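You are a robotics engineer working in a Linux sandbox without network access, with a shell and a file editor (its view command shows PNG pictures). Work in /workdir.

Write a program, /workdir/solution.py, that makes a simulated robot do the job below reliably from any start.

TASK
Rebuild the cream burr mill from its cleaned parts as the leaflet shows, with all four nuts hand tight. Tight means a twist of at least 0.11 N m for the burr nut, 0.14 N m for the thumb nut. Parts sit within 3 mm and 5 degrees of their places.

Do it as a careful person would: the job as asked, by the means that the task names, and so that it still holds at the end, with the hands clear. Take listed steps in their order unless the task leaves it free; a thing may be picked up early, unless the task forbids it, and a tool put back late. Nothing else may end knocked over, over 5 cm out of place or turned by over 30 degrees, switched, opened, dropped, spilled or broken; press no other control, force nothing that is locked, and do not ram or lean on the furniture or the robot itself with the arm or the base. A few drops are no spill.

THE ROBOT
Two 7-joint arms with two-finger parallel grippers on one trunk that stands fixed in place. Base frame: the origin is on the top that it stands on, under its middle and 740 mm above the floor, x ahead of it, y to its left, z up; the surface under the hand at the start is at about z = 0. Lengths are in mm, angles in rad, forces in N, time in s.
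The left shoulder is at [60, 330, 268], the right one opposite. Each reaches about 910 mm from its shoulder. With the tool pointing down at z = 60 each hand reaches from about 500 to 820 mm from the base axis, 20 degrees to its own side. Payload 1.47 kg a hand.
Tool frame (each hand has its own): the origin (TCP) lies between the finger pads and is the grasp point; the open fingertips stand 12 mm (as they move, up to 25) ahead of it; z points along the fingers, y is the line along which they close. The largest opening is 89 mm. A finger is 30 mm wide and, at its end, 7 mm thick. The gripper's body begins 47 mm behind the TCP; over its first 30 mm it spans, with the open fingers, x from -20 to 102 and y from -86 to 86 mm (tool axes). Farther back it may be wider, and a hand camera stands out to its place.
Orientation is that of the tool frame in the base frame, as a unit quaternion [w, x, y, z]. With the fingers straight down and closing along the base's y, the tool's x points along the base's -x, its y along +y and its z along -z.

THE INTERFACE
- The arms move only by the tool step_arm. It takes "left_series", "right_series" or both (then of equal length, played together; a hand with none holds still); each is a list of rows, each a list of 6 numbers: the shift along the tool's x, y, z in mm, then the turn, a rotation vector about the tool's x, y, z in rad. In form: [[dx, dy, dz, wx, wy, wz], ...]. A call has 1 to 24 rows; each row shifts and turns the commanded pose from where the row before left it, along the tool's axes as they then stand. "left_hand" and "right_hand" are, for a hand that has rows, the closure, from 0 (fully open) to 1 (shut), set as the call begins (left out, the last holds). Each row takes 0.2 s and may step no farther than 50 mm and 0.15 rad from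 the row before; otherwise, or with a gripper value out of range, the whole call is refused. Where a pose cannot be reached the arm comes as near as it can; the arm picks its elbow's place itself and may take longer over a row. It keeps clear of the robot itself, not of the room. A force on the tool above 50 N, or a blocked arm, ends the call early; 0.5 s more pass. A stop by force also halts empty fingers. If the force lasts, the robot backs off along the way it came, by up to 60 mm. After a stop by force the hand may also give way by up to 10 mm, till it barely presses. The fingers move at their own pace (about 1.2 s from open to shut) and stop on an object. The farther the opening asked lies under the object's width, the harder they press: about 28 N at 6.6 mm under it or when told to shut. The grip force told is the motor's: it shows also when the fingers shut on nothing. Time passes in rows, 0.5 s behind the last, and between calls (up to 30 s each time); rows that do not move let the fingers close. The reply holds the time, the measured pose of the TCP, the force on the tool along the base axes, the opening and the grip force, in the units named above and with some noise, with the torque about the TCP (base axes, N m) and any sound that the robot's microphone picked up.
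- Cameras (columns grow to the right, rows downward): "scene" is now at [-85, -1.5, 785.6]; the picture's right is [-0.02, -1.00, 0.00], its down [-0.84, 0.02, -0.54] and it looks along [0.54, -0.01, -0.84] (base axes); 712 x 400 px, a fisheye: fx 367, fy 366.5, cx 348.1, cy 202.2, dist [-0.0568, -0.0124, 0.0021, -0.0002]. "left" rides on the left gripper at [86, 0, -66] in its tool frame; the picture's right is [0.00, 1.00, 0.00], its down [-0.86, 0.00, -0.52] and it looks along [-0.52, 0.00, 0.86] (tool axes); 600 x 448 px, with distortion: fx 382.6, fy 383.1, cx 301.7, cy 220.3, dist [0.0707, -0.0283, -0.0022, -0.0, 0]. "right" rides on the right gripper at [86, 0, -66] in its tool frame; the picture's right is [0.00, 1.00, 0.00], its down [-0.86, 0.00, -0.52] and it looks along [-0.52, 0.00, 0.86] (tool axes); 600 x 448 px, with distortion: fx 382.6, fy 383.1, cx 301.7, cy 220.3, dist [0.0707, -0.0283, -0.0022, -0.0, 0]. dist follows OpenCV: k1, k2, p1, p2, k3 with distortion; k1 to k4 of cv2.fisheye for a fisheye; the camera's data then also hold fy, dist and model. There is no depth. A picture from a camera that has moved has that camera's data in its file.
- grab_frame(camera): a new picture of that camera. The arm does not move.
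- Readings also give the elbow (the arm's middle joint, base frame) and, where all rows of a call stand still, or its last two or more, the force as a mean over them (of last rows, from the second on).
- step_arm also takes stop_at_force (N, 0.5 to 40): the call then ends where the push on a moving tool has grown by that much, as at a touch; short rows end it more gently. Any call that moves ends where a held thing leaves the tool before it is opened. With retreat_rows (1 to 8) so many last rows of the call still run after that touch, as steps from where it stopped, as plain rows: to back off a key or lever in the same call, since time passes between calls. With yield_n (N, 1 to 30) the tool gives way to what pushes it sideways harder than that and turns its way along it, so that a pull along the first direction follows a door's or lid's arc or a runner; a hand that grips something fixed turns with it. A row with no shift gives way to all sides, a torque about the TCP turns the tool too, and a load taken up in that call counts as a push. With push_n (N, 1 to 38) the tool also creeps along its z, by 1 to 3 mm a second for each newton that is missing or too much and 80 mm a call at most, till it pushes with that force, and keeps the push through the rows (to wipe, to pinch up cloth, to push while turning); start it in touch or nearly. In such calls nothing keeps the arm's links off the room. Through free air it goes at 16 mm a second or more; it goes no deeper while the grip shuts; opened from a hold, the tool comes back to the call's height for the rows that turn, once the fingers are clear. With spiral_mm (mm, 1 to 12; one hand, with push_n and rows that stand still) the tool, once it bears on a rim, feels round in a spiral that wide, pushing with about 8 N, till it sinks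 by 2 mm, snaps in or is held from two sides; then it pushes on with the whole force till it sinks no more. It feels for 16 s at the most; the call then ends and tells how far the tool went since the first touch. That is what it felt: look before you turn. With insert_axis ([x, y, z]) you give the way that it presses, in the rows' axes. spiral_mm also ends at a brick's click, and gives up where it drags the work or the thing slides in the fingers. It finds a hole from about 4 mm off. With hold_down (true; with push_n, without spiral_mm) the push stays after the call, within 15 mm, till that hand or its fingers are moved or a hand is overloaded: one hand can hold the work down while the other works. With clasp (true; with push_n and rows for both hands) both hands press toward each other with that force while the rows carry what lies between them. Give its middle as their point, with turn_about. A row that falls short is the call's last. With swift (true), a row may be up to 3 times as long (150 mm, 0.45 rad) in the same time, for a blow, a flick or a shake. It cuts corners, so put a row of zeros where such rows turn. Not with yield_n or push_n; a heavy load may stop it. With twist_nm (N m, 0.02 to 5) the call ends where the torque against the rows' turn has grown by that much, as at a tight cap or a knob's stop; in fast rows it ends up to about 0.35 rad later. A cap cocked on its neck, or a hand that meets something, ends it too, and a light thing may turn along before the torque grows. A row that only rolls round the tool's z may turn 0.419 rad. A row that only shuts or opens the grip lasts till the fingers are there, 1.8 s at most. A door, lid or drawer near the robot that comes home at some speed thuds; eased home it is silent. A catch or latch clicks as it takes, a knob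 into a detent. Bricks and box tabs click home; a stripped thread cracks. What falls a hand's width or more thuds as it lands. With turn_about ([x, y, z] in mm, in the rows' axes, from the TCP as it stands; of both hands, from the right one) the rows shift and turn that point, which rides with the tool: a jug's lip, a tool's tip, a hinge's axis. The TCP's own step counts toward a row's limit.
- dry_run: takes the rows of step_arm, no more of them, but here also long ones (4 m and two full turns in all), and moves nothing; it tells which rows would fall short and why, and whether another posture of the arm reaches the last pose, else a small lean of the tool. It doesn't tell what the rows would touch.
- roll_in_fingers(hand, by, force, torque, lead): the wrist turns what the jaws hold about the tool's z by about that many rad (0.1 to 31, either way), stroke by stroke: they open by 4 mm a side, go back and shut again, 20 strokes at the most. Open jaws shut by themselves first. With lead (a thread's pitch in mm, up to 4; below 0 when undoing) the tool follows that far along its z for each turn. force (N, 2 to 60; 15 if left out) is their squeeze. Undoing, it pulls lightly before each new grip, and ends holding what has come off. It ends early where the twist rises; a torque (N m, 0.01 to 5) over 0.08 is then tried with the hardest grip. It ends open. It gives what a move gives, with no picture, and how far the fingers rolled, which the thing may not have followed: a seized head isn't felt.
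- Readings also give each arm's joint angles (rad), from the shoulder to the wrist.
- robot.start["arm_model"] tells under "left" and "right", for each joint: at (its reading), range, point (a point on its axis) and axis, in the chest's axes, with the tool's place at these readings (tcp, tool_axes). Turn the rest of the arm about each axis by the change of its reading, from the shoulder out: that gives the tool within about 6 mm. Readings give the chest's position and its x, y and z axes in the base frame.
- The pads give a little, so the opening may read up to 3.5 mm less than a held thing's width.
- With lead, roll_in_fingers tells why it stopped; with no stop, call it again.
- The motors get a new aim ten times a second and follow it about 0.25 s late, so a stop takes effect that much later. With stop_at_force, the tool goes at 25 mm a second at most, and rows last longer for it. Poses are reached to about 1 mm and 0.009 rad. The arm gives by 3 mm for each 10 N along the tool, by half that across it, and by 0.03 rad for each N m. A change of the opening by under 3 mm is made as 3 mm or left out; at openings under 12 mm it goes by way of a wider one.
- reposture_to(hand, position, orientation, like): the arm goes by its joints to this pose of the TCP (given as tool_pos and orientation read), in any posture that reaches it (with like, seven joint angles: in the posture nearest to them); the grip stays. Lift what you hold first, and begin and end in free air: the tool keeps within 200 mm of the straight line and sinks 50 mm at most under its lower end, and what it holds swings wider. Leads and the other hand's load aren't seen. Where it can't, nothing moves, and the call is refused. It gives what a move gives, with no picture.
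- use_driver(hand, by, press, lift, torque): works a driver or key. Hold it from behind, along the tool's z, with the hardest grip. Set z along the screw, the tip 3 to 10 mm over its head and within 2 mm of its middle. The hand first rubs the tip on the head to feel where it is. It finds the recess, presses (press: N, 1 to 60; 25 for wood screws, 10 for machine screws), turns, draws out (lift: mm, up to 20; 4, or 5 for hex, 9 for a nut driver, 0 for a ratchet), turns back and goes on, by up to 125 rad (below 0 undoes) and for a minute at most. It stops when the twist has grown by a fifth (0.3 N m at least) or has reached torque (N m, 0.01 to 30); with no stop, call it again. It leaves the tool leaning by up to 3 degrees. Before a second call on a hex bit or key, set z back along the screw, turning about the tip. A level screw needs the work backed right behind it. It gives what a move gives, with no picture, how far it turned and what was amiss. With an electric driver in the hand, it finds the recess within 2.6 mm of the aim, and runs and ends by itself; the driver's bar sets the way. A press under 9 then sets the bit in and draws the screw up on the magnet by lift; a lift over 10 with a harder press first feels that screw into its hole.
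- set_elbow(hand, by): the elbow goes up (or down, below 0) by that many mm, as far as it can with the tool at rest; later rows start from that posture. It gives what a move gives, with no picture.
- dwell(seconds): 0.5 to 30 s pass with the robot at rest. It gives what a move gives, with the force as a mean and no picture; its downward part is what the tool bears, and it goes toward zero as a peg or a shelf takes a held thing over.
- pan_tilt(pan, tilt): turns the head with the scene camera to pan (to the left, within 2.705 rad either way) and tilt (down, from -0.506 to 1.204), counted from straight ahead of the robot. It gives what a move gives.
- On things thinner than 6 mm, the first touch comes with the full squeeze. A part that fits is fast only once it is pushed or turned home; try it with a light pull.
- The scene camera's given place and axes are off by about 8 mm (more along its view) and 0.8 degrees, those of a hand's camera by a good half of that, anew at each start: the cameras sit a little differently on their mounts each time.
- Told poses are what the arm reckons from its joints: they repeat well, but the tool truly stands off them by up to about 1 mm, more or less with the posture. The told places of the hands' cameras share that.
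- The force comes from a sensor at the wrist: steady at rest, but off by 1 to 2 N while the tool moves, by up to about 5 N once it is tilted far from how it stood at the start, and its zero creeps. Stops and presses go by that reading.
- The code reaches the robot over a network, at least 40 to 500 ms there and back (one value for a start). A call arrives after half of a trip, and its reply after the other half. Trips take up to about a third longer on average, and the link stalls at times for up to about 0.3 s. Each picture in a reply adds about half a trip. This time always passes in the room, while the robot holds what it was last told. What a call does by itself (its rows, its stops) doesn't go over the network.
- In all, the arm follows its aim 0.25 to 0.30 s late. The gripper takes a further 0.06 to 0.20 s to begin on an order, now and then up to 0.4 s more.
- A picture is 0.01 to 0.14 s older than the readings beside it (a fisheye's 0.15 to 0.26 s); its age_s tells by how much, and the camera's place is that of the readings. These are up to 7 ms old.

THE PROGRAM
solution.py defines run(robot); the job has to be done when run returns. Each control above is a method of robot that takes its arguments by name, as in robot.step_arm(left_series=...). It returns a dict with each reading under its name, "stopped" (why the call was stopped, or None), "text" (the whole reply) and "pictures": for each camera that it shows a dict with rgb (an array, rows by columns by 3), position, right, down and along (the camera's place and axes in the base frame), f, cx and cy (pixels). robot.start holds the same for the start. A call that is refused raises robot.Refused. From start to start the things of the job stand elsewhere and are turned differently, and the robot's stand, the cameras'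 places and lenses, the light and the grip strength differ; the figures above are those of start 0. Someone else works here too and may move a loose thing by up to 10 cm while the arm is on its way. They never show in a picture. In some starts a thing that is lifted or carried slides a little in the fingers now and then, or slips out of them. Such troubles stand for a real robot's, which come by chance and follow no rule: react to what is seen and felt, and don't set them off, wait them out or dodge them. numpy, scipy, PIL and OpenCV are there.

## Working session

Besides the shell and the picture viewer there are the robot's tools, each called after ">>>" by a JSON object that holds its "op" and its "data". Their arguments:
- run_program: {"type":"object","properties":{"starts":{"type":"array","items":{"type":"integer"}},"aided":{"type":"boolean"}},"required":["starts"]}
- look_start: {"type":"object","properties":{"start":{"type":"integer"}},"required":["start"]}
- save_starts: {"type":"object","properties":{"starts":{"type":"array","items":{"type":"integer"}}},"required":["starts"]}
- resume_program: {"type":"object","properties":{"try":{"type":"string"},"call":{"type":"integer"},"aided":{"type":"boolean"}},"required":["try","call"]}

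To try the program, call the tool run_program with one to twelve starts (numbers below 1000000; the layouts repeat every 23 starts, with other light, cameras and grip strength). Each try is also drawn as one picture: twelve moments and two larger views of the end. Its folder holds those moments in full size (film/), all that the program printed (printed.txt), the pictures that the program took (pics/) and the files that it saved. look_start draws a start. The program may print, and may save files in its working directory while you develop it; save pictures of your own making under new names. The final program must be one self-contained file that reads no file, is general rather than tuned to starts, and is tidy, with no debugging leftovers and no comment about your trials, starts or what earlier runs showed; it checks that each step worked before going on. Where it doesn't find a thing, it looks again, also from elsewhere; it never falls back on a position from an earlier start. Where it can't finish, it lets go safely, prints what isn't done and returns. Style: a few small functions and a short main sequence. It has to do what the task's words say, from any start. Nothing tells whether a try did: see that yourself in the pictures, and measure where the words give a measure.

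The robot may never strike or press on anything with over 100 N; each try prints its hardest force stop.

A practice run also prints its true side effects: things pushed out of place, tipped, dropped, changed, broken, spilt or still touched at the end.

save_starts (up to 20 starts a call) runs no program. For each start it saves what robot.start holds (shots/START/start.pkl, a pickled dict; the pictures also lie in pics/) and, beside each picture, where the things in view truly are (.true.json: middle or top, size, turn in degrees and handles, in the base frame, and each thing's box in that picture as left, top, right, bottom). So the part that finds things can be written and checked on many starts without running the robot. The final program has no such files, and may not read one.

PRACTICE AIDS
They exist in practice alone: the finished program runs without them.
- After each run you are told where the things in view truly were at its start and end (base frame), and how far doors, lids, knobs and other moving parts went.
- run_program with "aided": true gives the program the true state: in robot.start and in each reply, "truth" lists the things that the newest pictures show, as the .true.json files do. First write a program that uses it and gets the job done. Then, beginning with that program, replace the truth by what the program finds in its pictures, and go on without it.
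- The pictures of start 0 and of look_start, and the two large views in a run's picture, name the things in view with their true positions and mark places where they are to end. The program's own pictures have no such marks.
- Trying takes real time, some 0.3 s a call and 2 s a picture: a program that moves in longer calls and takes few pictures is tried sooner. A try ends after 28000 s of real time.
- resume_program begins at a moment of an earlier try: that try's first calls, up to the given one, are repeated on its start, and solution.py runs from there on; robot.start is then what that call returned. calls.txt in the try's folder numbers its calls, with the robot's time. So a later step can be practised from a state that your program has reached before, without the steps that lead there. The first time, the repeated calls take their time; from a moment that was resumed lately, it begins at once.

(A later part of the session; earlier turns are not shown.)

```bash
cd /workdir && cat src/f_bot.py src/g_match.py; cat dev.py; cat show.sh lg.sh
```

```text
# ---------------------------------------------------------------- the robot

FAR = np.array([1e3, 0.0, 0.0])


class Bot:
    """The robot's controls, its newest readings and what is known of the things round it."""

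    def __init__(self, robot):
        self.robot, self.now, self.rng = robot, dict(robot.start), np.random.default_rng(0)
        self.mount = {hand: np.zeros(6) for hand in HANDS}
        self.grips = dict.fromkeys(HANDS)  # what each hand holds, in its tool frame
        self.shunned = {hand: [] for hand in HANDS}  # postures from which a hand did not get to its work
        self.room = self.leaflet = self.mill = None
        self.last_seen = None  # where the part in work last stood on the table
        self.upset = set()  # the kinds of parts that may have fallen over
        self.at_seat = False  # whether it may have been left on the mill
        self.loose, self.done = [], []  # the parts on the table, and the steps whose parts are on the mill

    @property
    def mounted(self):
        return [step.seated(self.mill) for step in self.done]

    @property
    def things(self):
        return [thing for thing in (self.leaflet, self.mill) if thing] + self.mounted + self.loose

    def held(self, hand):
        (position, axes), grip = self.pose(hand), self.grips[hand]
        return Thing(grip.kind, position + axes @ grip.place, axes @ grip.axes)

    def holds(self, hand, thing):
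        """Notes that the hand has this thing where it now stands."""
        position, axes = self.pose(hand)
        self.grips[hand] = Thing(thing.kind, (thing.place - position) @ axes, axes.T @ thing.axes)

    def call(self, control, **arguments):
        try:
            reply = getattr(self.robot, control)(**arguments)
        except self.robot.Refused as refusal:
            raise Refusal(f"{control} was refused: {refusal}") from None
        if control != "dry_run":
            self.now.update(reply)
        return reply

    def look(self, camera):
        data = self.call("grab_frame", camera=camera)["pictures"][camera]
        if camera not in HANDS:
            return Picture(data, np.zeros(6))
        robot = np.vstack([self.balls(camera, 6), self.balls(other_hand(camera)), FIXED])
        return HandPicture(data, self.mount[camera], camera, fingers(*self.pose(camera), self.gap(camera)), robot)

    def balls(self, hand, last_link=7, posture=None):
        links, points, radius = body(self.gap(hand))
        q = self.joints(hand) if posture is None else posture
        return np.c_[place_balls(hand, q[None], links, points)[0], radius][links <= last_link]

    def pose(self, hand):
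        w, x, y, z = self.now[f"{hand}_orientation"]
        return np.array(self.now[f"{hand}_tool_pos"]), Rotation.from_quat([x, y, z, w]).as_matrix()

    def joints(self, hand):
        return np.array(self.now[f"{hand}_joint angles"])

    def gap(self, hand):
        return self.now[f"{hand}_finger_gap"]

    def weight(self, hand):
        return -self.call("dwell", seconds=0.6)[f"{hand}_ft_force"][2]

    def follow(self, hand, poses, **options):
        """Moves the tool through poses, a row for each; returns why it stopped early, if it did."""
        poses = [self.pose(hand)] + poses
        rows = [np.r_[(b - a) @ axes, Rotation.from_matrix(axes.T @ then).as_rotvec()].tolist()
                for (a, axes), (b, then) in zip(poses, poses[1:])]
        for first in range(0, len(rows), 24):
            stopped = self.call("step_arm", **{f"{hand}_series": rows[first:first + 24]}, **options)["stopped"]
            if stopped:
                return stopped
        return None

    def slide(self, hand, position, axes=None, step=20.0, **options):
        """Moves the tool along a straight line, by steps of this length at most."""
        here, now = self.pose(hand)
        spin = np.zeros(3) if axes is None else Rotation.from_matrix(now.T @ axes).as_rotvec()
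        count = int(np.ceil(max(np.linalg.norm(position - here) / step, np.linalg.norm(spin) / 0.12, 1)))
        return self.follow(hand, [(here + share * (position - here), now @ Rotation.from_rotvec(share * spin).as_matrix())
                                  for share in np.arange(1, count + 1) / count], **options)

    def settle(self, hand, position, axes):
        """Brings the tool to a pose through what should be free air."""
        for _ in range(2):
            if self.slide(hand, position, axes, step=10, stop_at_force=6):
                raise Blocked("the hand met something")
            miss = np.linalg.norm(self.pose(hand)[0] - position)
            if miss < 0.9:
                return
        if miss > 2.5:
            raise Blocked("the hand does not get there")

    def grip(self, hand, gap):
        if abs(gap - self.gap(hand)) > 1:
            self.call("step_arm", **{f"{hand}_series": [[0.0] * 6], f"{hand}_hand": float(np.clip(1 - gap / 89, 0, 1))})

    def space(self, hand, gap=None, touching=(), work=None):
        """The room for one arm; its hand may come close to the things that it is to be touching.

        With a point to work at, the other arm is taken to be parked for that.
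        """
        other, grip = other_hand(hand), self.grips[hand]
        load = grip and [[*grip.middle, np.hypot(grip.kind.radius, grip.kind.height / 2)]]
        others = [thing for thing in self.things if all(apart(thing, t) > 1 for t in touching)]
        return Space(hand, self.gap(hand) if gap is None else gap, load, self.room,
                     self.balls(other, posture=None if work is None else self.rest(other, work)),
                     blocks_of(others), blocks_of(touching))

    def rest(self, hand, work):
        """A posture raised over the arm's base; with work close to that, one with its shoulder turned away."""
        to_middle, to_work = ((point - SHOULDER[hand]) * MIRROR[hand] for point in (self.room.middle, work))
        if np.hypot(*to_work[:2]) < 300:
            for angle in wrap(np.arctan2(to_work[1], to_work[0]) + np.array([1.3, 0.9, 1.7, 0.5, 2.1, 0.1, 2.5, -0.3])):
                q = np.r_[angle, REST[1:]]
                if abs(angle) < 2.2 and self.room.inside_walls(tool_pose(hand, q)[0]) > 110:
                    return q
        return np.r_[np.arctan2(to_middle[1], to_middle[0]), REST[1:]]

    def reposture(self, hand, q):
        position, axes = tool_pose(hand, q)
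        return self.call("reposture_to", hand=hand, position=position.tolist(), like=q.tolist(),
                         orientation=np.roll(Rotation.from_matrix(axes).as_quat(), 1).tolist())["stopped"]

    def glide(self, hand, goal):
        """Goes slowly to a posture near by; the robot keeps the tool's way but picks the elbow's itself."""
        start = self.joints(hand)
        (a, now), (b, then) = tool_pose(hand, start), tool_pose(hand, goal)
        count = int(max(np.linalg.norm(b - a) / 18, Rotation.from_matrix(now.T @ then).magnitude() / 0.1)) + 1
        return self.follow(hand, [tool_pose(hand, q) for q in np.linspace(start, goal, count + 1)[1:]])

    def stretch(self, hand, q):
        """One stretch of a way: briskly with an empty hand, slowly with a part in it."""
        carrying = self.grips[hand] is not None
        stopped = carrying and self.glide(hand, q)
        if not stopped and (not carrying or joint_distance(self.joints(hand), q) > 0.2):
            try:
                stopped = self.reposture(hand, q)
            except Refusal:
                stopped = self.glide(hand, q)
        if stopped or joint_distance(self.joints(hand), q) > 0.9:
            raise Blocked(f"the arm did not keep to its way ({stopped})")

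    def travel(self, hand, goal):
        """Takes the arm to a posture, in stretches so short that it keeps to the planned way; tells if there was one."""
        space, there = self.space(hand), self.balls(hand, posture=goal)
        if (ball_distance(there[:, :3], space.other_arm) < there[:, 3]).any():
            return False
        path = space.route(self.joints(hand), goal, self.rng, 25.0) or space.route(self.joints(hand), goal, self.rng, 12.0)
        for a, b in zip(path, path[1:]):
            for q in np.linspace(a, b, int(joint_distance(a, b) / (0.3 if self.grips[hand] else 0.7)) + 2)[1:]:
                self.stretch(hand, q)
        return bool(path)

    def park(self, hand, work=FAR):
        rest = self.rest(hand, work)
        return joint_distance(self.joints(hand), rest) < 0.25 or self.travel(hand, rest)

    def go(self, hand, goal, work=FAR):
        """Parks the other arm and takes this one to a posture; from beside the other's base this one moves first."""
        other = other_hand(hand)
        if np.hypot(*(self.pose(hand)[0] - SHOULDER[other])[:2]) < 300 and self.travel(hand, goal) and self.park(other, work):
            return
        if not self.park(other, work):
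            self.park(hand)
        if not (self.park(other, work) and self.travel(hand, goal)):
            raise Blocked("no free way for the arm")


def other_hand(hand):
    return HANDS[hand == "left"]


def best_posture(space, positions, axes, near, shunned, margin, extra=0.0):
    """Picks among ways to go through a few poses (options by poses): its cost, its index and the first posture."""
    options, poses = positions.shape[:2]
    q = postures(space.hand, positions, axes).reshape(options, poses, -1, 7).swapaxes(1, 2)
    stops = joint_room(q).min(-1)
    usable = ordinary(q).all(-1) & (np.nan_to_num(np.abs(np.diff(q, axis=2)), nan=9).max((2, 3), initial=0) < 0.9)
    for posture in shunned:
        usable &= np.linalg.norm((q[:, :, 0] - posture) * (1, 2, 0, 2, 0, 2, 0.5), axis=-1) > 0.45
    odd = np.abs(q[..., 2]).max(-1) + np.abs(q[..., 4]).max(-1)
    cost = odd + 0.25 * joint_distance(q[:, :, 0], near) + 2 * np.maximum(0.3 - stops, 0)
    cost += 3 * np.maximum(0.85 - q[..., 3], 0).max(-1) + np.reshape(extra, (-1, 1))
    order = np.argsort(np.where(usable, cost, np.inf), axis=None)[:usable.sum()]
    best = (np.inf, None, None)
    for batch in np.split(order, np.arange(100, len(order), 100)):
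        option, way = np.unravel_index(batch, cost.shape)
        if not len(batch) or cost[option[0], way[0]] > best[0]:
            break
        clear = space.clearance(q[option, way].reshape(-1, 7), hand_low=True).reshape(-1, poses).min(1)
        total = np.where(clear >= margin, cost[option, way] + 0.06 * np.maximum(margin + 22 - clear, 0), np.inf)
        k = np.argmin(total)
        if total[k] < best[0]:
            best = (total[k], option[k], q[option[k], way[k], 0])
    return best


# ---------------------------------------------------------------- matching shapes to pictures

ON_TABLE = np.array([20.0, 20.0, 0.0, 0.0, 0.0, 0.3])  # how far a pose may be off, along and about its axes
MOUNT_PLAY = np.array([3.0, 3.0, 4.5, 0.005, 0.005, 0.005])
FINGER_OUTLINE = np.array([  # straight pieces of an open finger's outline as its camera sees it, in the tool frame
    [(14.3, 52.15, 0), (14.3, 52.15, 8)], [(14.3, 47.7, 10.5), (14.3, 50.3, 10.5)],
    [(-9.7, 44.4, 10.16), (8.3, 44.4, 10.16)], [(-14.7, 44.4, -5), (-14.7, 44.4, 7)]])


def fingers(position, axes, gap):
    """A hand's fingers as a thing, to tell what they hide."""
    tip, inner = fingertip(gap), gap / 2
    parts = [(15, 0, 8, tip - 70, tip - 1), (11, 0, 14.5, tip - 70, tip - 12), (15, 0, 30, tip - 75, tip - 50)]
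    prisms = [slab(x, *sorted([side * (inner + a), side * (inner + b)]), low, high)
              for side in (-1, 1) for x, a, b, low, high in parts]
    return Thing(Kind("fingers", 60, 70, prisms), position, axes)


class HandPicture(Picture):
    """A picture by a hand's camera; it is blind where the fingers or the robot's other parts (as balls) show."""

    def __init__(self, data, mount, hand, fingers, robot):
        super().__init__(data, mount)
        self.hand, self.told_place, self.fingers, self.robot = hand, fingers.at(EYE), fingers, robot

    @cached_property
    def blind(self):
        return self.covered([self.fingers], 5) | self.behind(self.robot)


def mount_from_fingers(pictures):
    """How a hand's camera sits on its mount, from the dark outline that its open fingers leave in all its pictures."""
    light = np.percentile([p.soft.mean(-1) for p in pictures], 75, 0)
    dark = light < np.percentile(light[-120:], [8, 55]) @ (0.6, 0.4)
    outside = cv2.GaussianBlur(np.where(dark, 0.5 - distance_to(~dark), distance_to(dark) - 0.5).astype(float), (0, 0), 1)
    points = np.linspace(FINGER_OUTLINE[:, 0], FINGER_OUTLINE[:, 1], 8).reshape(-1, 3)
    points = pictures[-1].fingers.at(np.vstack([points, points * (1, -1, 1)]))

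    def misses(x):
        return np.r_[map_coordinates(outside, pictures[-1].project(points, x * MOUNT_PLAY).T[::-1], order=1, mode="nearest"), x]

    fit = least_squares(misses, np.zeros(6), loss="soft_l1")
    if np.percentile(np.abs(fit.fun[:-6]), 85) > 1.2:
        raise Trouble("the fingers do not show clearly")
    return fit.x * MOUNT_PLAY


def drawn(picture, thing):
    """The thing's edge points that should show: in its own frame, in the picture, and their normals there."""
    eye = picture.camera()[0]
    points, along = thing.edges(eye)
    for screen in picture.screens:
        shown = ~screen.hides(thing.at(points), eye)
        points, along = (points[shown], along[shown]) if shown.sum() > 10 else (points, along)
    uv = picture.project(thing.at(points))
    normal = unit(picture.project(thing.at(points + 0.2 * along)) - uv)[:, ::-1] * (1, -1)
    return points, uv, normal


def doubled(normal):
    return np.stack([normal[..., 0] ** 2 - normal[..., 1] ** 2, 2 * normal[..., 0] * normal[..., 1]], -1)


def support(picture, thing):
    """How well the picture bears out the thing's edges (0 to 1), and the share of them that is in view."""
    _, uv, normal = drawn(picture, thing)
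    shown = picture.shows(uv)
    ridges = (picture.sample(uv[None], picture.ridges)[0] * doubled(normal)).sum(1)
    return ridges[shown].sum() / max(shown.sum(), 1), shown.mean()


def nearest_edges(picture, thing, reach):
    """For the thing's edge points: the picture's edge across each, within reach pixels, and how clear it is."""
    points, uv, normal = drawn(picture, thing)
    steps = np.arange(-reach - 1, reach + 1.1, 0.5)
    across = uv[:, None] + steps[:, None] * normal[:, None]
    slopes = picture.sample(across, picture.slopes)
    height = np.sqrt(np.maximum(slopes[..., 0] + (slopes[..., 1:] * doubled(normal)[:, None]).sum(-1), 0) / 2)
    before, at, after = height[:, :-2], height[:, 1:-1], height[:, 2:]
    clear = (at > before) * (at >= after) * at ** 2 / (slopes[:, 1:-1, 0] + picture.sample(uv[:, None], picture.faint))
    best = np.arange(len(uv)), (clear * np.sqrt(at) / (1 + (steps[1:-1] / reach) ** 2)).argmax(1)
    shift = steps[1:-1][best[1]] + 0.25 * ((before - after) / np.minimum(before - 2 * at + after, -1e-6))[best]
    good = picture.shows(across).all(1) & (clear[best] > 0.3)
    return points[good], (uv + shift[:, None] * normal)[good], normal[good], clear[best][good]


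def fitted(thing, pictures, play, reaches=(4, 2.5, 1.5)):
    """The thing, moved till its edges lie on the pictures'."""
    scale = np.r_[play[:5], play[5] * (thing.kind.alike < 24)]
    free, x = np.diag(scale)[scale > 0], np.zeros((scale > 0).sum())

    def misses(x, found):
        moved = thing.moved(x @ free)
        return np.concatenate([((p.project(moved.at(points)) - uv) * normal).sum(1)
                               for p, (points, uv, normal, _) in zip(pictures, found)])

    for reach in reaches:
        found = [nearest_edges(p, thing.moved(x @ free), reach) for p in pictures]
        miss, clear = misses(x, found), np.concatenate([f[3] for f in found])
        slope = np.stack([misses(x + 0.01 * step, found) - miss for step in np.eye(len(x))], 1) / 0.01
        step = np.zeros(len(x))
        for _ in range(6):
            weighted = slope.T * clear / (1 + ((miss + slope @ step) / (0.4 * reach)) ** 2) * 0.3
            step = -np.linalg.solve(weighted @ slope + np.eye(len(x)), weighted @ miss + x)
        x += step
    return thing.moved(x @ free)


def best_shift(picture, thing, centres):
    """Tries the thing with its middle at each of these pixels: the best one's support, and the thing moved there."""
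    _, uv, normal = drawn(picture, thing)
    thin = slice(None, None, len(uv) // 100 + 1)
    tried = centres[:, None].astype(np.float32) + (uv - picture.project(thing.middle))[thin].astype(np.float32)
    shown = picture.shows(tried)
    scores = np.einsum("ijk,jk,ij->i", picture.sample(tried, picture.ridges), doubled(normal[thin]), shown)
    scores /= np.maximum(shown.sum(1), 0.7 * shown.shape[1])
    middle = picture.onto_level(centres[scores.argmax()], thing.middle[2])
    return scores.max(), replace(thing, place=thing.place + middle - thing.middle)


def around(uv, reach, step=1.0):
    return level_grid(uv, reach, step).reshape(-1, 3)[:, :2]




# ======== development harness (not part of the final program)
import pickle,time,base64,traceback,zlib
np.set_printoptions(precision=1,suppress=True,linewidth=200)
DEV={'n':0,'pics':[],'states':{},'truth':[],'tag':'','t0':time.time()}
LOG=open('log.txt','w');EV=open('ev.txt','w')
def ev(*a): print(DEV['n'],*a,file=EV,flush=True)
KINDS={k.name:k for k in (MILL,LEAFLET,CUP,CHUTE,SWEEPER,CONE,BURR_NUT,SPACER,CARRIER,THUMB_NUT,RING_BURR,TUBE,STOPPER)}
TNAME={'mill':'burr mill','stopper':'bean tube stopper'}
def kname(k): return k.name+('*%d'%stances(k.proper).index(k) if k.fallen else '')
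KINDS.update({kname(k):k for k in FALLEN});KINDS.update({k.name+'*':k for k in FALLEN[::-1] if k.alike<24})
def pk(t): return t and (kname(t.kind),t.place.tolist(),t.axes.tolist())
def upk(t): return t and Thing(KINDS[t[0]],np.array(t[1]),np.array(t[2]))
def state(b): return dict(room={k:np.array(v).tolist() for k,v in b.room.__dict__.items()} if b.room else None,mount={h:b.mount[h].tolist() for h in HANDS},grips={h:pk(b.grips[h]) for h in HANDS},leaflet=pk(b.leaflet),mill=pk(b.mill),loose=[pk(t) for t in b.loose],done=[STEPS.index(s) for s in b.done],n=DEV['n'],at_seat=b.at_seat,upset=[k.name for k in b.upset],last_seen=None if b.last_seen is None else b.last_seen.tolist())
def restore(b,s):
    b.room=Room.__new__(Room);b.room.__dict__.update({k:np.array(v) for k,v in s['room'].items()})
    for h in HANDS: b.mount[h][:]=s['mount'][h];b.grips[h]=upk(s['grips'][h])
    b.leaflet,b.mill,b.loose,b.done=upk(s['leaflet']),upk(s['mill']),[upk(t) for t in s['loose']],[STEPS[i] for i in s['done']];DEV['n']=s['n'];b.at_seat=s.get('at_seat',False);b.upset={KINDS[k] for k in s.get('upset',[])};b.last_seen=s.get('last_seen') and np.array(s['last_seen'])
def err(t):
    c=[x for x in DEV['truth'] if x['name']==TNAME.get(t.kind.name,t.kind.name)]
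    if not c: return '-'
    m=t.at(t.kind.fallen.middle) if t.kind.fallen else t.at((0,{'mill':-33.3,'burr carrier':9}.get(t.kind.name,0),0));x=min(c,key=lambda x:np.hypot(*(np.array(x['centre'])-m)[:2]))
    e=(m-x['centre'])[:2]
    return f"e({e[0]:.1f},{e[1]:.1f},{t.place[2]-x['foot_top_z'][0]:.1f})"+(f" y{np.degrees(wrap((t.yaw-np.radians(x['yaw']))*t.kind.alike)/t.kind.alike):.1f}" if t.kind.alike<24 else '')+(f" TILT{x['tilt']}" if x['tilt'] else '')
_call=Bot.call
def call(b,c,**a):
    try: r=_call(b,c,**a)
    except Refusal as e: ev('REFUSED',str(e)[:150]);raise
    if c!='dry_run': DEV['n']+=1
    if r.get('truth') is not None and c=='grab_frame': DEV['truth']=r['truth']
    h=a.get('hand') or a.get('camera') or ('left' if 'left_series' in a else 'right')
    args={k:(v if not k.endswith('series') else (len(v),np.round(np.sum(v,0),2).tolist())) for k,v in a.items() if k not in ('like','orientation','position','insert_axis')}
    extra=' | '.join(l for l in r['text'].split('\n') if not l.startswith(('left_','right_','chest','head','clock','taken')) and 'joints allow' not in l).replace('; the commanded pose is now the measured one','')
    if h in HANDS and c!='grab_frame':
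        p=b.pose(h)[0];l=(p-b.mill.place)@b.mill.axes if b.mill and np.hypot(*(p-b.mill.place)[:2])<130 else p
        print(DEV['n'],b.now['clock'],c,args,np.array(l),'F',np.array(b.now[h+'_ft_force']),'Tz',b.now[h+'_ft_torque'][2],'gap',b.gap(h),b.now[h+'_gripper_force'],'q',np.round(b.joints(h),2).tolist(),extra,file=LOG,flush=True)
    else: print(DEV['n'],c,args,extra,file=LOG,flush=True)
    if 'heard' in extra or 'left the tool' in extra or 'fall short' in extra or 'out of reach' in extra or r.get('stopped') and not ('stop_at_force' in a or 'twist_nm' in a or 'spiral_mm' in a): ev('!',c,extra[:140])
    if c=='grab_frame':
        d=dict(r['pictures'][a['camera']]);d['rgb']=cv2.imencode('.png',d['rgb'])[1].tobytes()
        DEV['pics'].append(dict(n=DEV['n'],tag=DEV['tag'],cam=a['camera'],data=d,now={k:v for k,v in b.now.items() if k not in('pictures','text')},state=state(b)))
    return r
Bot.call=call
def traced(name,before=None,after=None):
    f=globals()[name]
    def g(*a,**k):
        old=DEV['tag'];DEV['tag']=name;x=before(*a,**k) if before else None
        try: r=f(*a,**k)
        except Trouble as e: ev('  x',name,e);raise
        except Exception as e: ev('  x CRASH',name,traceback.format_exc()[-500:]);raise
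        finally: DEV['tag']=old
        if after: after(x,r,*a,**k)
        return r
    globals()[name]=g
_support=support
def support(p,t): DEV['pic']=p;return _support(p,t)
def sup(t): return '%.2f/%.2f'%_support(DEV['pic'],t)
def b_carry(b,step): DEV['states'][DEV['n']]=state(b);ev('STEP',STEPS.index(step),step.kind.name,f"t={b.now['clock']:.0f} real={time.time()-DEV['t0']:.0f}")
traced('carry_out',b_carry)
traced('take',lambda b,p,r:ev(' take',r.hand,f'pitch {r.hold.pitch} cost {r.cost:.1f}',p.place[:2]),lambda x,_,b,p,r:ev(' took',b.gap(r.hand),b.now[r.hand+'_gripper_force'],b.grips[r.hand].place-r.hold.grip(p.kind).place))
traced('spotted',None,lambda x,r,b,h,p,*a,**k:ev('  spot'+'*'*bool(r.kind.fallen),f'{apart(r,p):.1f}',err(r),sup(r),f"c{colour_match(DEV['pic'],r):.2f}"))
traced('examined',None,lambda x,r,b,h,p:ev('  exam',kname(p.kind),'->',kname(r.kind),f'{apart(r,p):.1f}',err(r),sup(r)))
traced('check_grip',lambda b,h:b.held(h),lambda x,r,b,h:(support(r,b.held(h)),ev('  grip',b.held(h).place-x.place,f't{np.degrees(b.held(h).tilt):.0f}',err(b.held(h)),sup(b.held(h)))))
traced('locate',lambda b,*a:b.mill,lambda x,r,b,st,p:ev('  mill',b.mill.place-x.place,err(b.mill),sup(b.mill),'seat',r.place-st.seated(b.mill).place))
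def inmill(b,h): return (b.held(h).place-b.mill.place)@b.mill.axes
traced('press_home',None,lambda x,r,b,h,s,p:ev('  pressed',round(b.pose(h)[0][2]-(s.seat[2]+s.press[1]+fingertip(s.press[0])),1),'F',np.array(b.now[h+'_ft_force'])))
traced('lower',None,lambda x,r,b,h,z,*a:ev('  lower',inmill(b,h) if z>0 else r,'F',np.array(b.now[h+'_ft_force'])))
traced('screw_down',lambda b,h,s:DEV['n'],lambda x,r,b,h,s:ev('  screwed',DEV['n']-x,'calls Tz',b.now[h+'_ft_torque'][2]))
traced('survey',None,lambda x,r,b,p:ev('survey',len(p),'pics, missing',[k.name for k in missing(b).elements()]))
traced('calibrate',None,lambda x,r,b,h,p:ev('mount',h,b.mount[h][:3],b.mount[h][3:]*1000))
traced('check_seat',None,lambda x,r,b,h,p:(support(DEV['last'],r[0]),ev('  seat',p.kind.name[:5],r[0].place-p.place,f't{np.degrees(r[0].tilt):.0f}',sup(r[0]),sup(r[1]),'true',err(p))))
traced('shift_mill',None,lambda x,r,b,g:ev('shifted',b.mill.place-g.place,err(b.mill)))
traced('look_for_parts',lambda b,p:len(b.loose),lambda x,r,b,p:len(b.loose)-x<4 and ev('found',len(p),[(pk(t)[0],err(t)) for t in b.loose[x:]]))
_cl=close_look
def close_look(*a): DEV['last']=_cl(*a);return DEV['last']
traced('as_seated',None,lambda x,r,p,t,*a:DEV['tag']=='press_home' and ev('   seen',r.place-t.place,f't{np.degrees(r.tilt):.0f}',err(r),sup(r)))
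for name in ('take_again','stand_up','put_aside','move_aside','dip_in','sink','set_down','recover','fit','plan','photograph'): traced(name)
RESUME=None
_run=run
def run(robot):
    try:
        if RESUME:
            b=Bot(robot);restore(b,RESUME);globals().get('resumed',assemble)(b)
        else: _run(robot)
    except Trouble as e: ev('gave up',e)
    except Exception: ev(traceback.format_exc());print(traceback.format_exc()[-600:])
    finally:
        ev('TRUTH',[(t['name'],t['foot_top_z'],t['tilt']) for t in DEV['truth']]);ev('END',f"real={time.time()-DEV['t0']:.0f} cpu={time.process_time():.0f} rss={__import__('resource').getrusage(0).ru_maxrss//1000}")
        pickle.dump(DEV['pics'],open('pics.pkl','wb'));pickle.dump(DEV['states'],open('states.pkl','wb'))
#!/bin/bash
# show.sh RUN step nlines [grep -v pattern]
echo == $1 step $2; awk -v S="STEP $2 " 'index($0,S){c++} /STEP/&&!index($0,S)&&c{exit} c' runs/$1/ev.txt | grep -v "${4:-spot\|took}" | cut -c1-${W:-120} | head -$3
#!/bin/bash
# lg.sh RUN from to
awk -v a=$2 -v b=$3 '$1>=a && $1<=b' runs/$1/log.txt | grep -v grab_frame | sed "s/q \[[^]]*\]//; s/step_arm//; s/_series'//; s/'//g; s/the force on the tool changed by as much as was asked.*/touch/; s/stop_at_force/sf/" | cut -c1-${W:-200}
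```

```bash
cd /workdir && cat vw.py res.py ed.py; cat q42.py; ls runs | tail -15
```

```text
from bench import *
def tr(r,kind,near=None):
    c=[x for x in r['now'].get('truth') or [] if x['name']==TN.get(kind.name,kind.name)]
    if near is None: c=sorted(c,key=lambda x:-(x['tilt']>3))
    else: c=sorted(c,key=lambda x:np.linalg.norm((np.array(x['centre'])-near)[:2]))
    return c[0] if c else None
_L={}
def LD(run):
    if run not in _L: _L.clear();_L[run]=load(run)
    return _L[run]
def shots(run,a,b,kind,size=200,most=6,rad=None):
    out=[]
    for r in LD(run):
        if a<=r['n']<=b and r['cam'] in HANDS:
            t=tr(r,kind);bb,p=botat(r)
            if t and p.shows(p.project(np.array(t['centre'],float))) and len(out)<most:
                out.append(label(crop(p,[Thing(kind,np.array(t['centre'])-UP*kind.height/2)],size,dots=False,rad=rad),f"{run[9:]}:{r['n']} t{t['tilt']} z{t['centre'][2]:.0f}"))
    return out
# usage: res.py runs/NNN_startS CALL [exp.py]  -> builds solution that resumes from the state saved at that call (step start or a picture)
import sys,pickle,subprocess
S=pickle.load(open(sys.argv[1]+'/states.pkl','rb'));n=int(sys.argv[2])
s=S[n] if n in S else [r for r in pickle.load(open(sys.argv[1]+'/pics.pkl','rb')) if r['n']<=n][-1]['state']
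s=dict(s,n=n);open('/tmp/data.py','w').write(f'RESUME={s!r}\n')
subprocess.run(['./build.sh','dev.py','/tmp/data.py']+sys.argv[3:])
def sub(f,a,b):
    f=f if '/' in f or f.endswith('.py') else [x for x in __import__('glob').glob('/workdir/src/'+f+'_*.py')][0]
    s=open(f).read();assert s.count(a)==1,(f,a,s.count(a));open(f,'w').write(s.replace(a,b))
def redef(f,name,new,indent=''):
    import re,glob
    f=f if f.endswith('.py') else glob.glob('/workdir/src/'+f+'_*.py')[0]
    s=open(f).read();m=re.search(r'^'+indent+r'def '+name+r'\(.*?\n(?=\n*(?:'+(indent+'[^ \n]|' if indent else '')+r'[^ \n]|\Z))',s,re.S|re.M);assert m,name
    open(f,'w').write(s[:m.start()]+new.strip('\n')+'\n'+s[m.end():] if new else s[:m.start()]+s[m.end():].lstrip('\n'))
from vw import *
import sys
run=sys.argv[1];out=[]
for n in map(int,sys.argv[2:]):
    b,p=at(LD(run),n);h=p.hand;T=[b.held(h)] if b.grips[h] else []
    im=overlay(p,T+[b.mill],1);out.append(label(im[100:448,100:500].copy(),str(n)))
while len(out)%3: out.append(out[0]*0)
cv2.imwrite('v/a.png',np.vstack([np.hstack(out[i:i+3]) for i in range(0,len(out),3)]))
042_start7
042_start8
042_start9
043_start22
043_start23
043_start24
043_start25
043_start3
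043_start35
043_start36
043_start38
043_start39
043_start7
043_start8
043_start9
```

```bash
cd /workdir && W=150 ./show.sh 043_start9 9 30; W=150 ./show.sh 043_start9 10 30;  W=150 ./show.sh 043_start9 11 30; W=150 ./show.sh 043_start9 12 90; cat runs/043_start9/printed.txt; ls runs/043_start9
```

```text
== 043_start9 step 9
671 STEP 9 thumb nut t=1166 real=1289
671  take left pitch 0.0 cost 0.6 [346.8 413.7]
696   lower -0.5984474073231851 F [-0.3 -0.3  0.4]
698  take right pitch 0.0 cost 0.3 [490. 185.]
720   grip [ 0.  0. -0.] t0 e(-1.1,1.6,0.1) TILT1 0.28/0.67
720   mill [-0.4  3.4  0. ] e(-1.1,2.4,0.0) y0.2 0.65/0.11 seat [0. 0. 0.]
723   grip [0. 0. 0.] t0 e(-1.3,1.1,-0.1) TILT1 0.28/0.67
723   mill [-0.3 -0.2  0. ] e(-1.4,2.3,0.0) y0.3 0.62/0.12 seat [0. 0. 0.]
725   lower [ -0.5  43.6 149.9] F [ 1.  -0.5  0. ]
763   screwed 38 calls Tz -0.08
766   seat thumb [ 1.  -1.3  1.7] t2 0.58/1.00 0.56/1.00 true e(-1.7,2.1,0.6)
== 043_start9 step 10
766 STEP 10 thumb nut t=1339 real=1561
766  take right pitch 0.0 cost 0.2 [452.6  63.2]
791   grip [0. 0. 0.] t0 e(-2.1,-0.7,0.4) 0.40/0.65
791   mill [-0.8 -2.2  0. ] e(-2.3,-0.1,0.0) y0.1 0.57/0.14 seat [0. 0. 0.]
794   grip [0. 0. 0.] t0 e(-1.9,-1.4,0.6) 0.42/0.66
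794   mill [ 0.2 -0.1  0. ] e(-2.1,-0.2,0.0) y0.1 0.56/0.15 seat [0. 0. 0.]
796   lower [-37.3 -22.2 155.9] F [ 1.  -0.8 -0.6]
798   lower [-38.1 -22.8 149.5] F [ 1.  -0.2  0.4]
833   screwed 35 calls Tz -0.09
836   seat thumb [ 1.8 -0.1  0.2] t1 0.49/1.00 0.51/1.00 true e(-2.8,-0.5,0.6)
== 043_start9 step 11
836 STEP 11 thumb nut t=1468 real=1870
836  take left pitch 0.0 cost 0.6 [553.3 546.2]
860   grip [0. 0. 0.] t0 e(0.1,0.3,1.1) TILT1 0.46/0.63
860   mill [ 0.1 -1.2  0. ] e(-2.2,-1.7,0.0) y-0.6 0.53/0.33 seat [0. 0. 0.]
864   grip [0. 0. 0.] t0 e(0.7,0.2,1.5) TILT1 0.47/0.64
864   mill [-0.1  0.   0. ] e(-2.3,-1.7,0.0) y-0.7 0.50/0.36 seat [0. 0. 0.]
866   lower [ 38.4 -22.2 159.7] F [-0.5  0.1  0.7]
868   lower [ 39.5 -21.1 150.5] F [-0.2  0.1  0.8]
926   screwed 58 calls Tz -0.08
929   seat thumb [ 0.1 -0.3  9.7] t4 0.10/1.00 0.05/1.00 true e(-3.9,-9.0,0.6)
== 043_start9 step 12
929 STEP 12 ring burr t=1671 real=2419
929  take left pitch 0.0 cost 0.3 [394.1 503.3]
949   lower -0.5010308604793963 F [-0.2  0.1  0.6]
951  take right pitch 0.0 cost 0.4 [530. 185.]
974   grip [0. 0. 0.] t0 e(0.4,-1.1,0.2) 0.33/0.82
974   mill [0.5 0.8 0. ] e(-6.5,-6.5,0.0) y-4.8 0.19/0.32 seat [ 0.5  2.9 -0. ]
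976   grip [0. 0. 0.] t0 e(0.2,-1.3,0.6) 0.31/0.83
976   mill [-0.3  1.2  0. ] e(-7.2,-5.8,0.0) y-6.0 0.19/0.35 seat [0.5 1.4 0.1]
982   grip [0. 0. 0.] t1 e(-0.1,-1.1,0.7) TILT2 0.29/0.81
983   x dip_in it has caught on the rim
985   grip [0. 0. 0.] t0 e(0.4,-0.7,0.1) TILT1 0.29/0.82
985   mill [-0.3  0.9  0. ] e(-8.0,-5.5,0.0) y-7.3 0.22/0.33 seat [-0.7 -2.5  0.1]
987   grip [0. 0. 0.] t0 e(-0.2,-1.2,-0.1) TILT1 0.29/0.82
987   mill [-0.2 -0.   0. ] e(-8.2,-5.5,0.0) y-7.2 0.20/0.30 seat [-1.5 -0.8  0. ]
993   grip [0. 0. 0.] t1 e(0.2,-1.1,0.3) TILT2 0.29/0.82
994   x dip_in it has caught on the rim
996   grip [0. 0. 0.] t0 e(-0.1,-1.5,-0.0) TILT1 0.28/0.83
996   mill [ 0.9 -0.3  0. ] e(-7.0,-5.3,0.0) y-6.3 0.22/0.31 seat [ 0.1 -0.1  0. ]
998   grip [0. 0. 0.] t0 e(0.5,-1.3,0.6) TILT1 0.33/0.83
998   mill [-0.   0.1  0. ] e(-7.0,-5.2,0.0) y-6.3 0.19/0.32 seat [0.9 1.8 0.1]
1005   grip [-0.2  0.1  1.1] t0 e(-0.7,-0.9,1.6) TILT2 0.40/0.78
1006   x dip_in it has caught on the rim
1007   x fit it has caught on the rim
1007   x carry_out it has caught on the rim
1018   lower 0.6717661836811502 F [ 2.  -0.3 -0.3]
1020 STEP 12 ring burr t=1821 real=2646
1020  take right pitch 0.0 cost 0.0 [450. 105.]
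1028   exam ring burr -> ring burr 1.3 e(-1.6,0.3,0.0) 0.46/1.00
1046   grip [ 0.  0. -0.] t0 e(-0.0,-1.3,-0.0) 0.37/0.82
1046   mill [-0.8  0.9  0. ] e(-8.4,-5.1,0.0) y-8.0 0.20/0.31 seat [ 1.8  0.8 -0. ]
1049   grip [ 0.  0. -0.] t0 e(-0.3,-1.8,-0.7) 0.40/0.82
1049   mill [ 0.3 -0.8  0. ] e(-8.0,-5.7,0.0) y-7.7 0.25/0.37 seat [1.6 1.9 0.1]
1054   grip [0. 0. 0.] t0 e(-0.5,-1.0,1.7) TILT2 0.32/0.79
1055   x dip_in it has caught on the rim
1057   grip [ 0.  0. -0.] t0 e(-1.3,-1.8,1.4) TILT2 0.34/0.82
1057   mill [-0.5 -1.1  0. ] e(-9.0,-7.4,0.0) y-9.0 0.16/0.38 seat [1.2 2.2 0. ]
1060   grip [0. 0. 0.] t0 e(-1.2,-1.5,0.5) TILT2 0.35/0.82
1060   mill [-0.9  0.5  0. ] e(-9.7,-6.7,0.0) y-8.5 0.19/0.37 seat [2.7 2.5 0.1]
1065   grip [ 0.  0. -0.] t0 e(-0.5,-0.7,0.4) TILT1 0.29/0.80
1066   x dip_in it has caught on the rim
1068   grip [0. 0. 0.] t1 e(-0.7,-1.5,-0.1) 0.38/0.82
1068   mill [-0.4  0.3  0. ] e(-10.3,-6.7,0.0) y-8.9 0.19/0.35 seat [2.3 1.5 0. ]
1070   grip [0. 0. 0.] t0 e(-0.6,-1.5,0.5) TILT1 0.38/0.82
1070   mill [-0.3 -0.2  0. ] e(-10.5,-6.7,0.0) y-8.6 0.22/0.37 seat [2.7 1.8 0.1]
1075   grip [0. 0. 0.] t0 e(-1.0,-1.0,0.5) TILT1 0.29/0.81
1076   x dip_in it has caught on the rim
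1077   x fit it has caught on the rim
1077   x carry_out it has caught on the rim
1085   lower -0.17548591801435975 F [ 2.   0.1 -0.4]
1087 STEP 12 ring burr t=1925 real=2804
1087  take right pitch 0.0 cost 0.0 [450. 105.]
1095   exam ring burr -> ring burr 1.1 e(-2.0,1.3,-0.0) 0.46/1.00
1114   grip [0. 0. 0.] t1 e(-0.9,-2.0,0.5) 0.30/0.82
1114   mill [ 1.6 -0.3  0. ] e(-8.3,-6.2,0.0) y-6.9 0.22/0.33 seat [ 1.7 -1.7 -0.1]
1116   grip [0. 0. 0.] t0 e(-1.0,-1.9,-0.0) 0.31/0.82
1116   mill [-0.1  0.1  0. ] e(-8.4,-6.1,0.0) y-7.0 0.22/0.32 seat [1.9 2.8 0.2]
1123   grip [0. 0. 0.] t1 e(-0.9,-1.7,0.3) TILT1 0.28/0.80
1124   x dip_in it has caught on the rim
1126   grip [0. 0. 0.] t0 e(-1.3,-1.7,0.4) TILT1 0.39/0.82
1126   mill [-0.9 -0.1  0. ] e(-9.9,-6.9,0.0) y-8.4 0.22/0.38 seat [3.1 2.6 0.1]
1128   grip [0. 0. 0.] t0 e(-1.1,-1.3,0.5) 0.34/0.82
1128   mill [-0.5 -0.1  0. ] e(-10.4,-7.1,0.0) y-8.6 0.19/0.39 seat [3.3 2.3 0.1]
1133   grip [0. 0. 0.] t0 e(-0.8,-1.9,0.5) TILT1 0.27/0.80
1134   x dip_in it has caught on the rim
1136   grip [0. 0. 0.] t0 e(-0.6,-1.6,-0.2) TILT1 0.41/0.82
1136   mill [-0.   0.3  0. ] e(-10.5,-6.8,0.0) y-8.6 0.24/0.38 seat [ 0.7  1.1 -0. ]
1138   grip [0. 0. 0.] t0 e(-1.4,-2.0,0.4) 0.33/0.82
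1138   mill [ 0.2 -0.   0. ] e(-10.2,-6.8,0.0) y-8.5 0.21/0.38 seat [0.5 1.2 0. ]
1144   grip [0. 0. 0.] t0 e(-0.7,-2.0,0.2) TILT1 0.25/0.79
1145   x dip_in it has caught on the rim
1146   x fit it has caught on the rim
1146   x carry_out it has caught on the rim
1154   lower -0.48449044334891056 F [ 2.  -0.3 -0.4]
1156 STEP 12 ring burr t=2032 real=2979
1156  take right pitch 0.0 cost 0.0 [450. 105.]
1164   exam ring burr -> ring burr 1.7 e(-0.5,0.8,0.0) 0.43/1.00
1184   grip [0. 0. 0.] t0 e(-0.0,-1.4,0.5) 0.35/0.82
1184   mill [ 1.5 -0.1  0. ] e(-8.0,-5.9,0.0) y-6.5 0.22/0.32 seat [ 1.6  2.8 -0. ]
1186   grip [0. 0. 0.] t0 e(-0.6,-1.4,0.5) 0.31/0.82
1186   mill [0.  0.4 0. ] e(-8.0,-5.6,0.0) y-6.7 0.19/0.37 seat [ 1.6  2.2 -0. ]
1192   grip [0. 0. 0.] t0 e(-0.5,-1.1,0.4) TILT1 0.30/0.81
1193   x dip_in it has caught on the rim
1195   grip [0. 0. 0.] t0 e(-0.6,-1.5,0.1) TILT1 0.31/0.82
1195   mill [-0.5 -0.4  0. ] e(-9.3,-6.9,0.0) y-8.8 0.17/0.36 seat [0.5 1.4 0. ]
1197   grip [ 0.  0. -0.] t0 e(0.1,-1.6,1.3) TILT1 0.27/0.81
1197   mill [-0.7 -0.1  0. ] e(-9.8,-6.9,0.0) y-8.4 0.20/0.35 seat [-0.6  0.8 -0. ]
1203   grip [ 0.  0. -0.] t0 e(-0.0,-0.9,0.2) TILT2 0.27/0.81
1204   x dip_in it has caught on the rim
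1206   grip [0. 0. 0.] t1 e(-0.3,-1.0,-0.1) TILT1 0.24/0.82
1206   mill [0.9 0.2 0. ] e(-8.4,-6.1,0.0) y-7.0 0.21/0.33 seat [0.8 0.7 0. ]
cone burr: it is not where it was; trying again
ring burr: it has caught on the rim; trying again
ring burr: it has caught on the rim; trying again
ring burr: it has caught on the rim; trying again
ring burr: it has caught on the rim; trying again
The mill is rebuilt.
calls.txt
ev.txt
film
film.png
log.txt
pics
pics.pkl
printed.txt
solution.py
states.pkl
```

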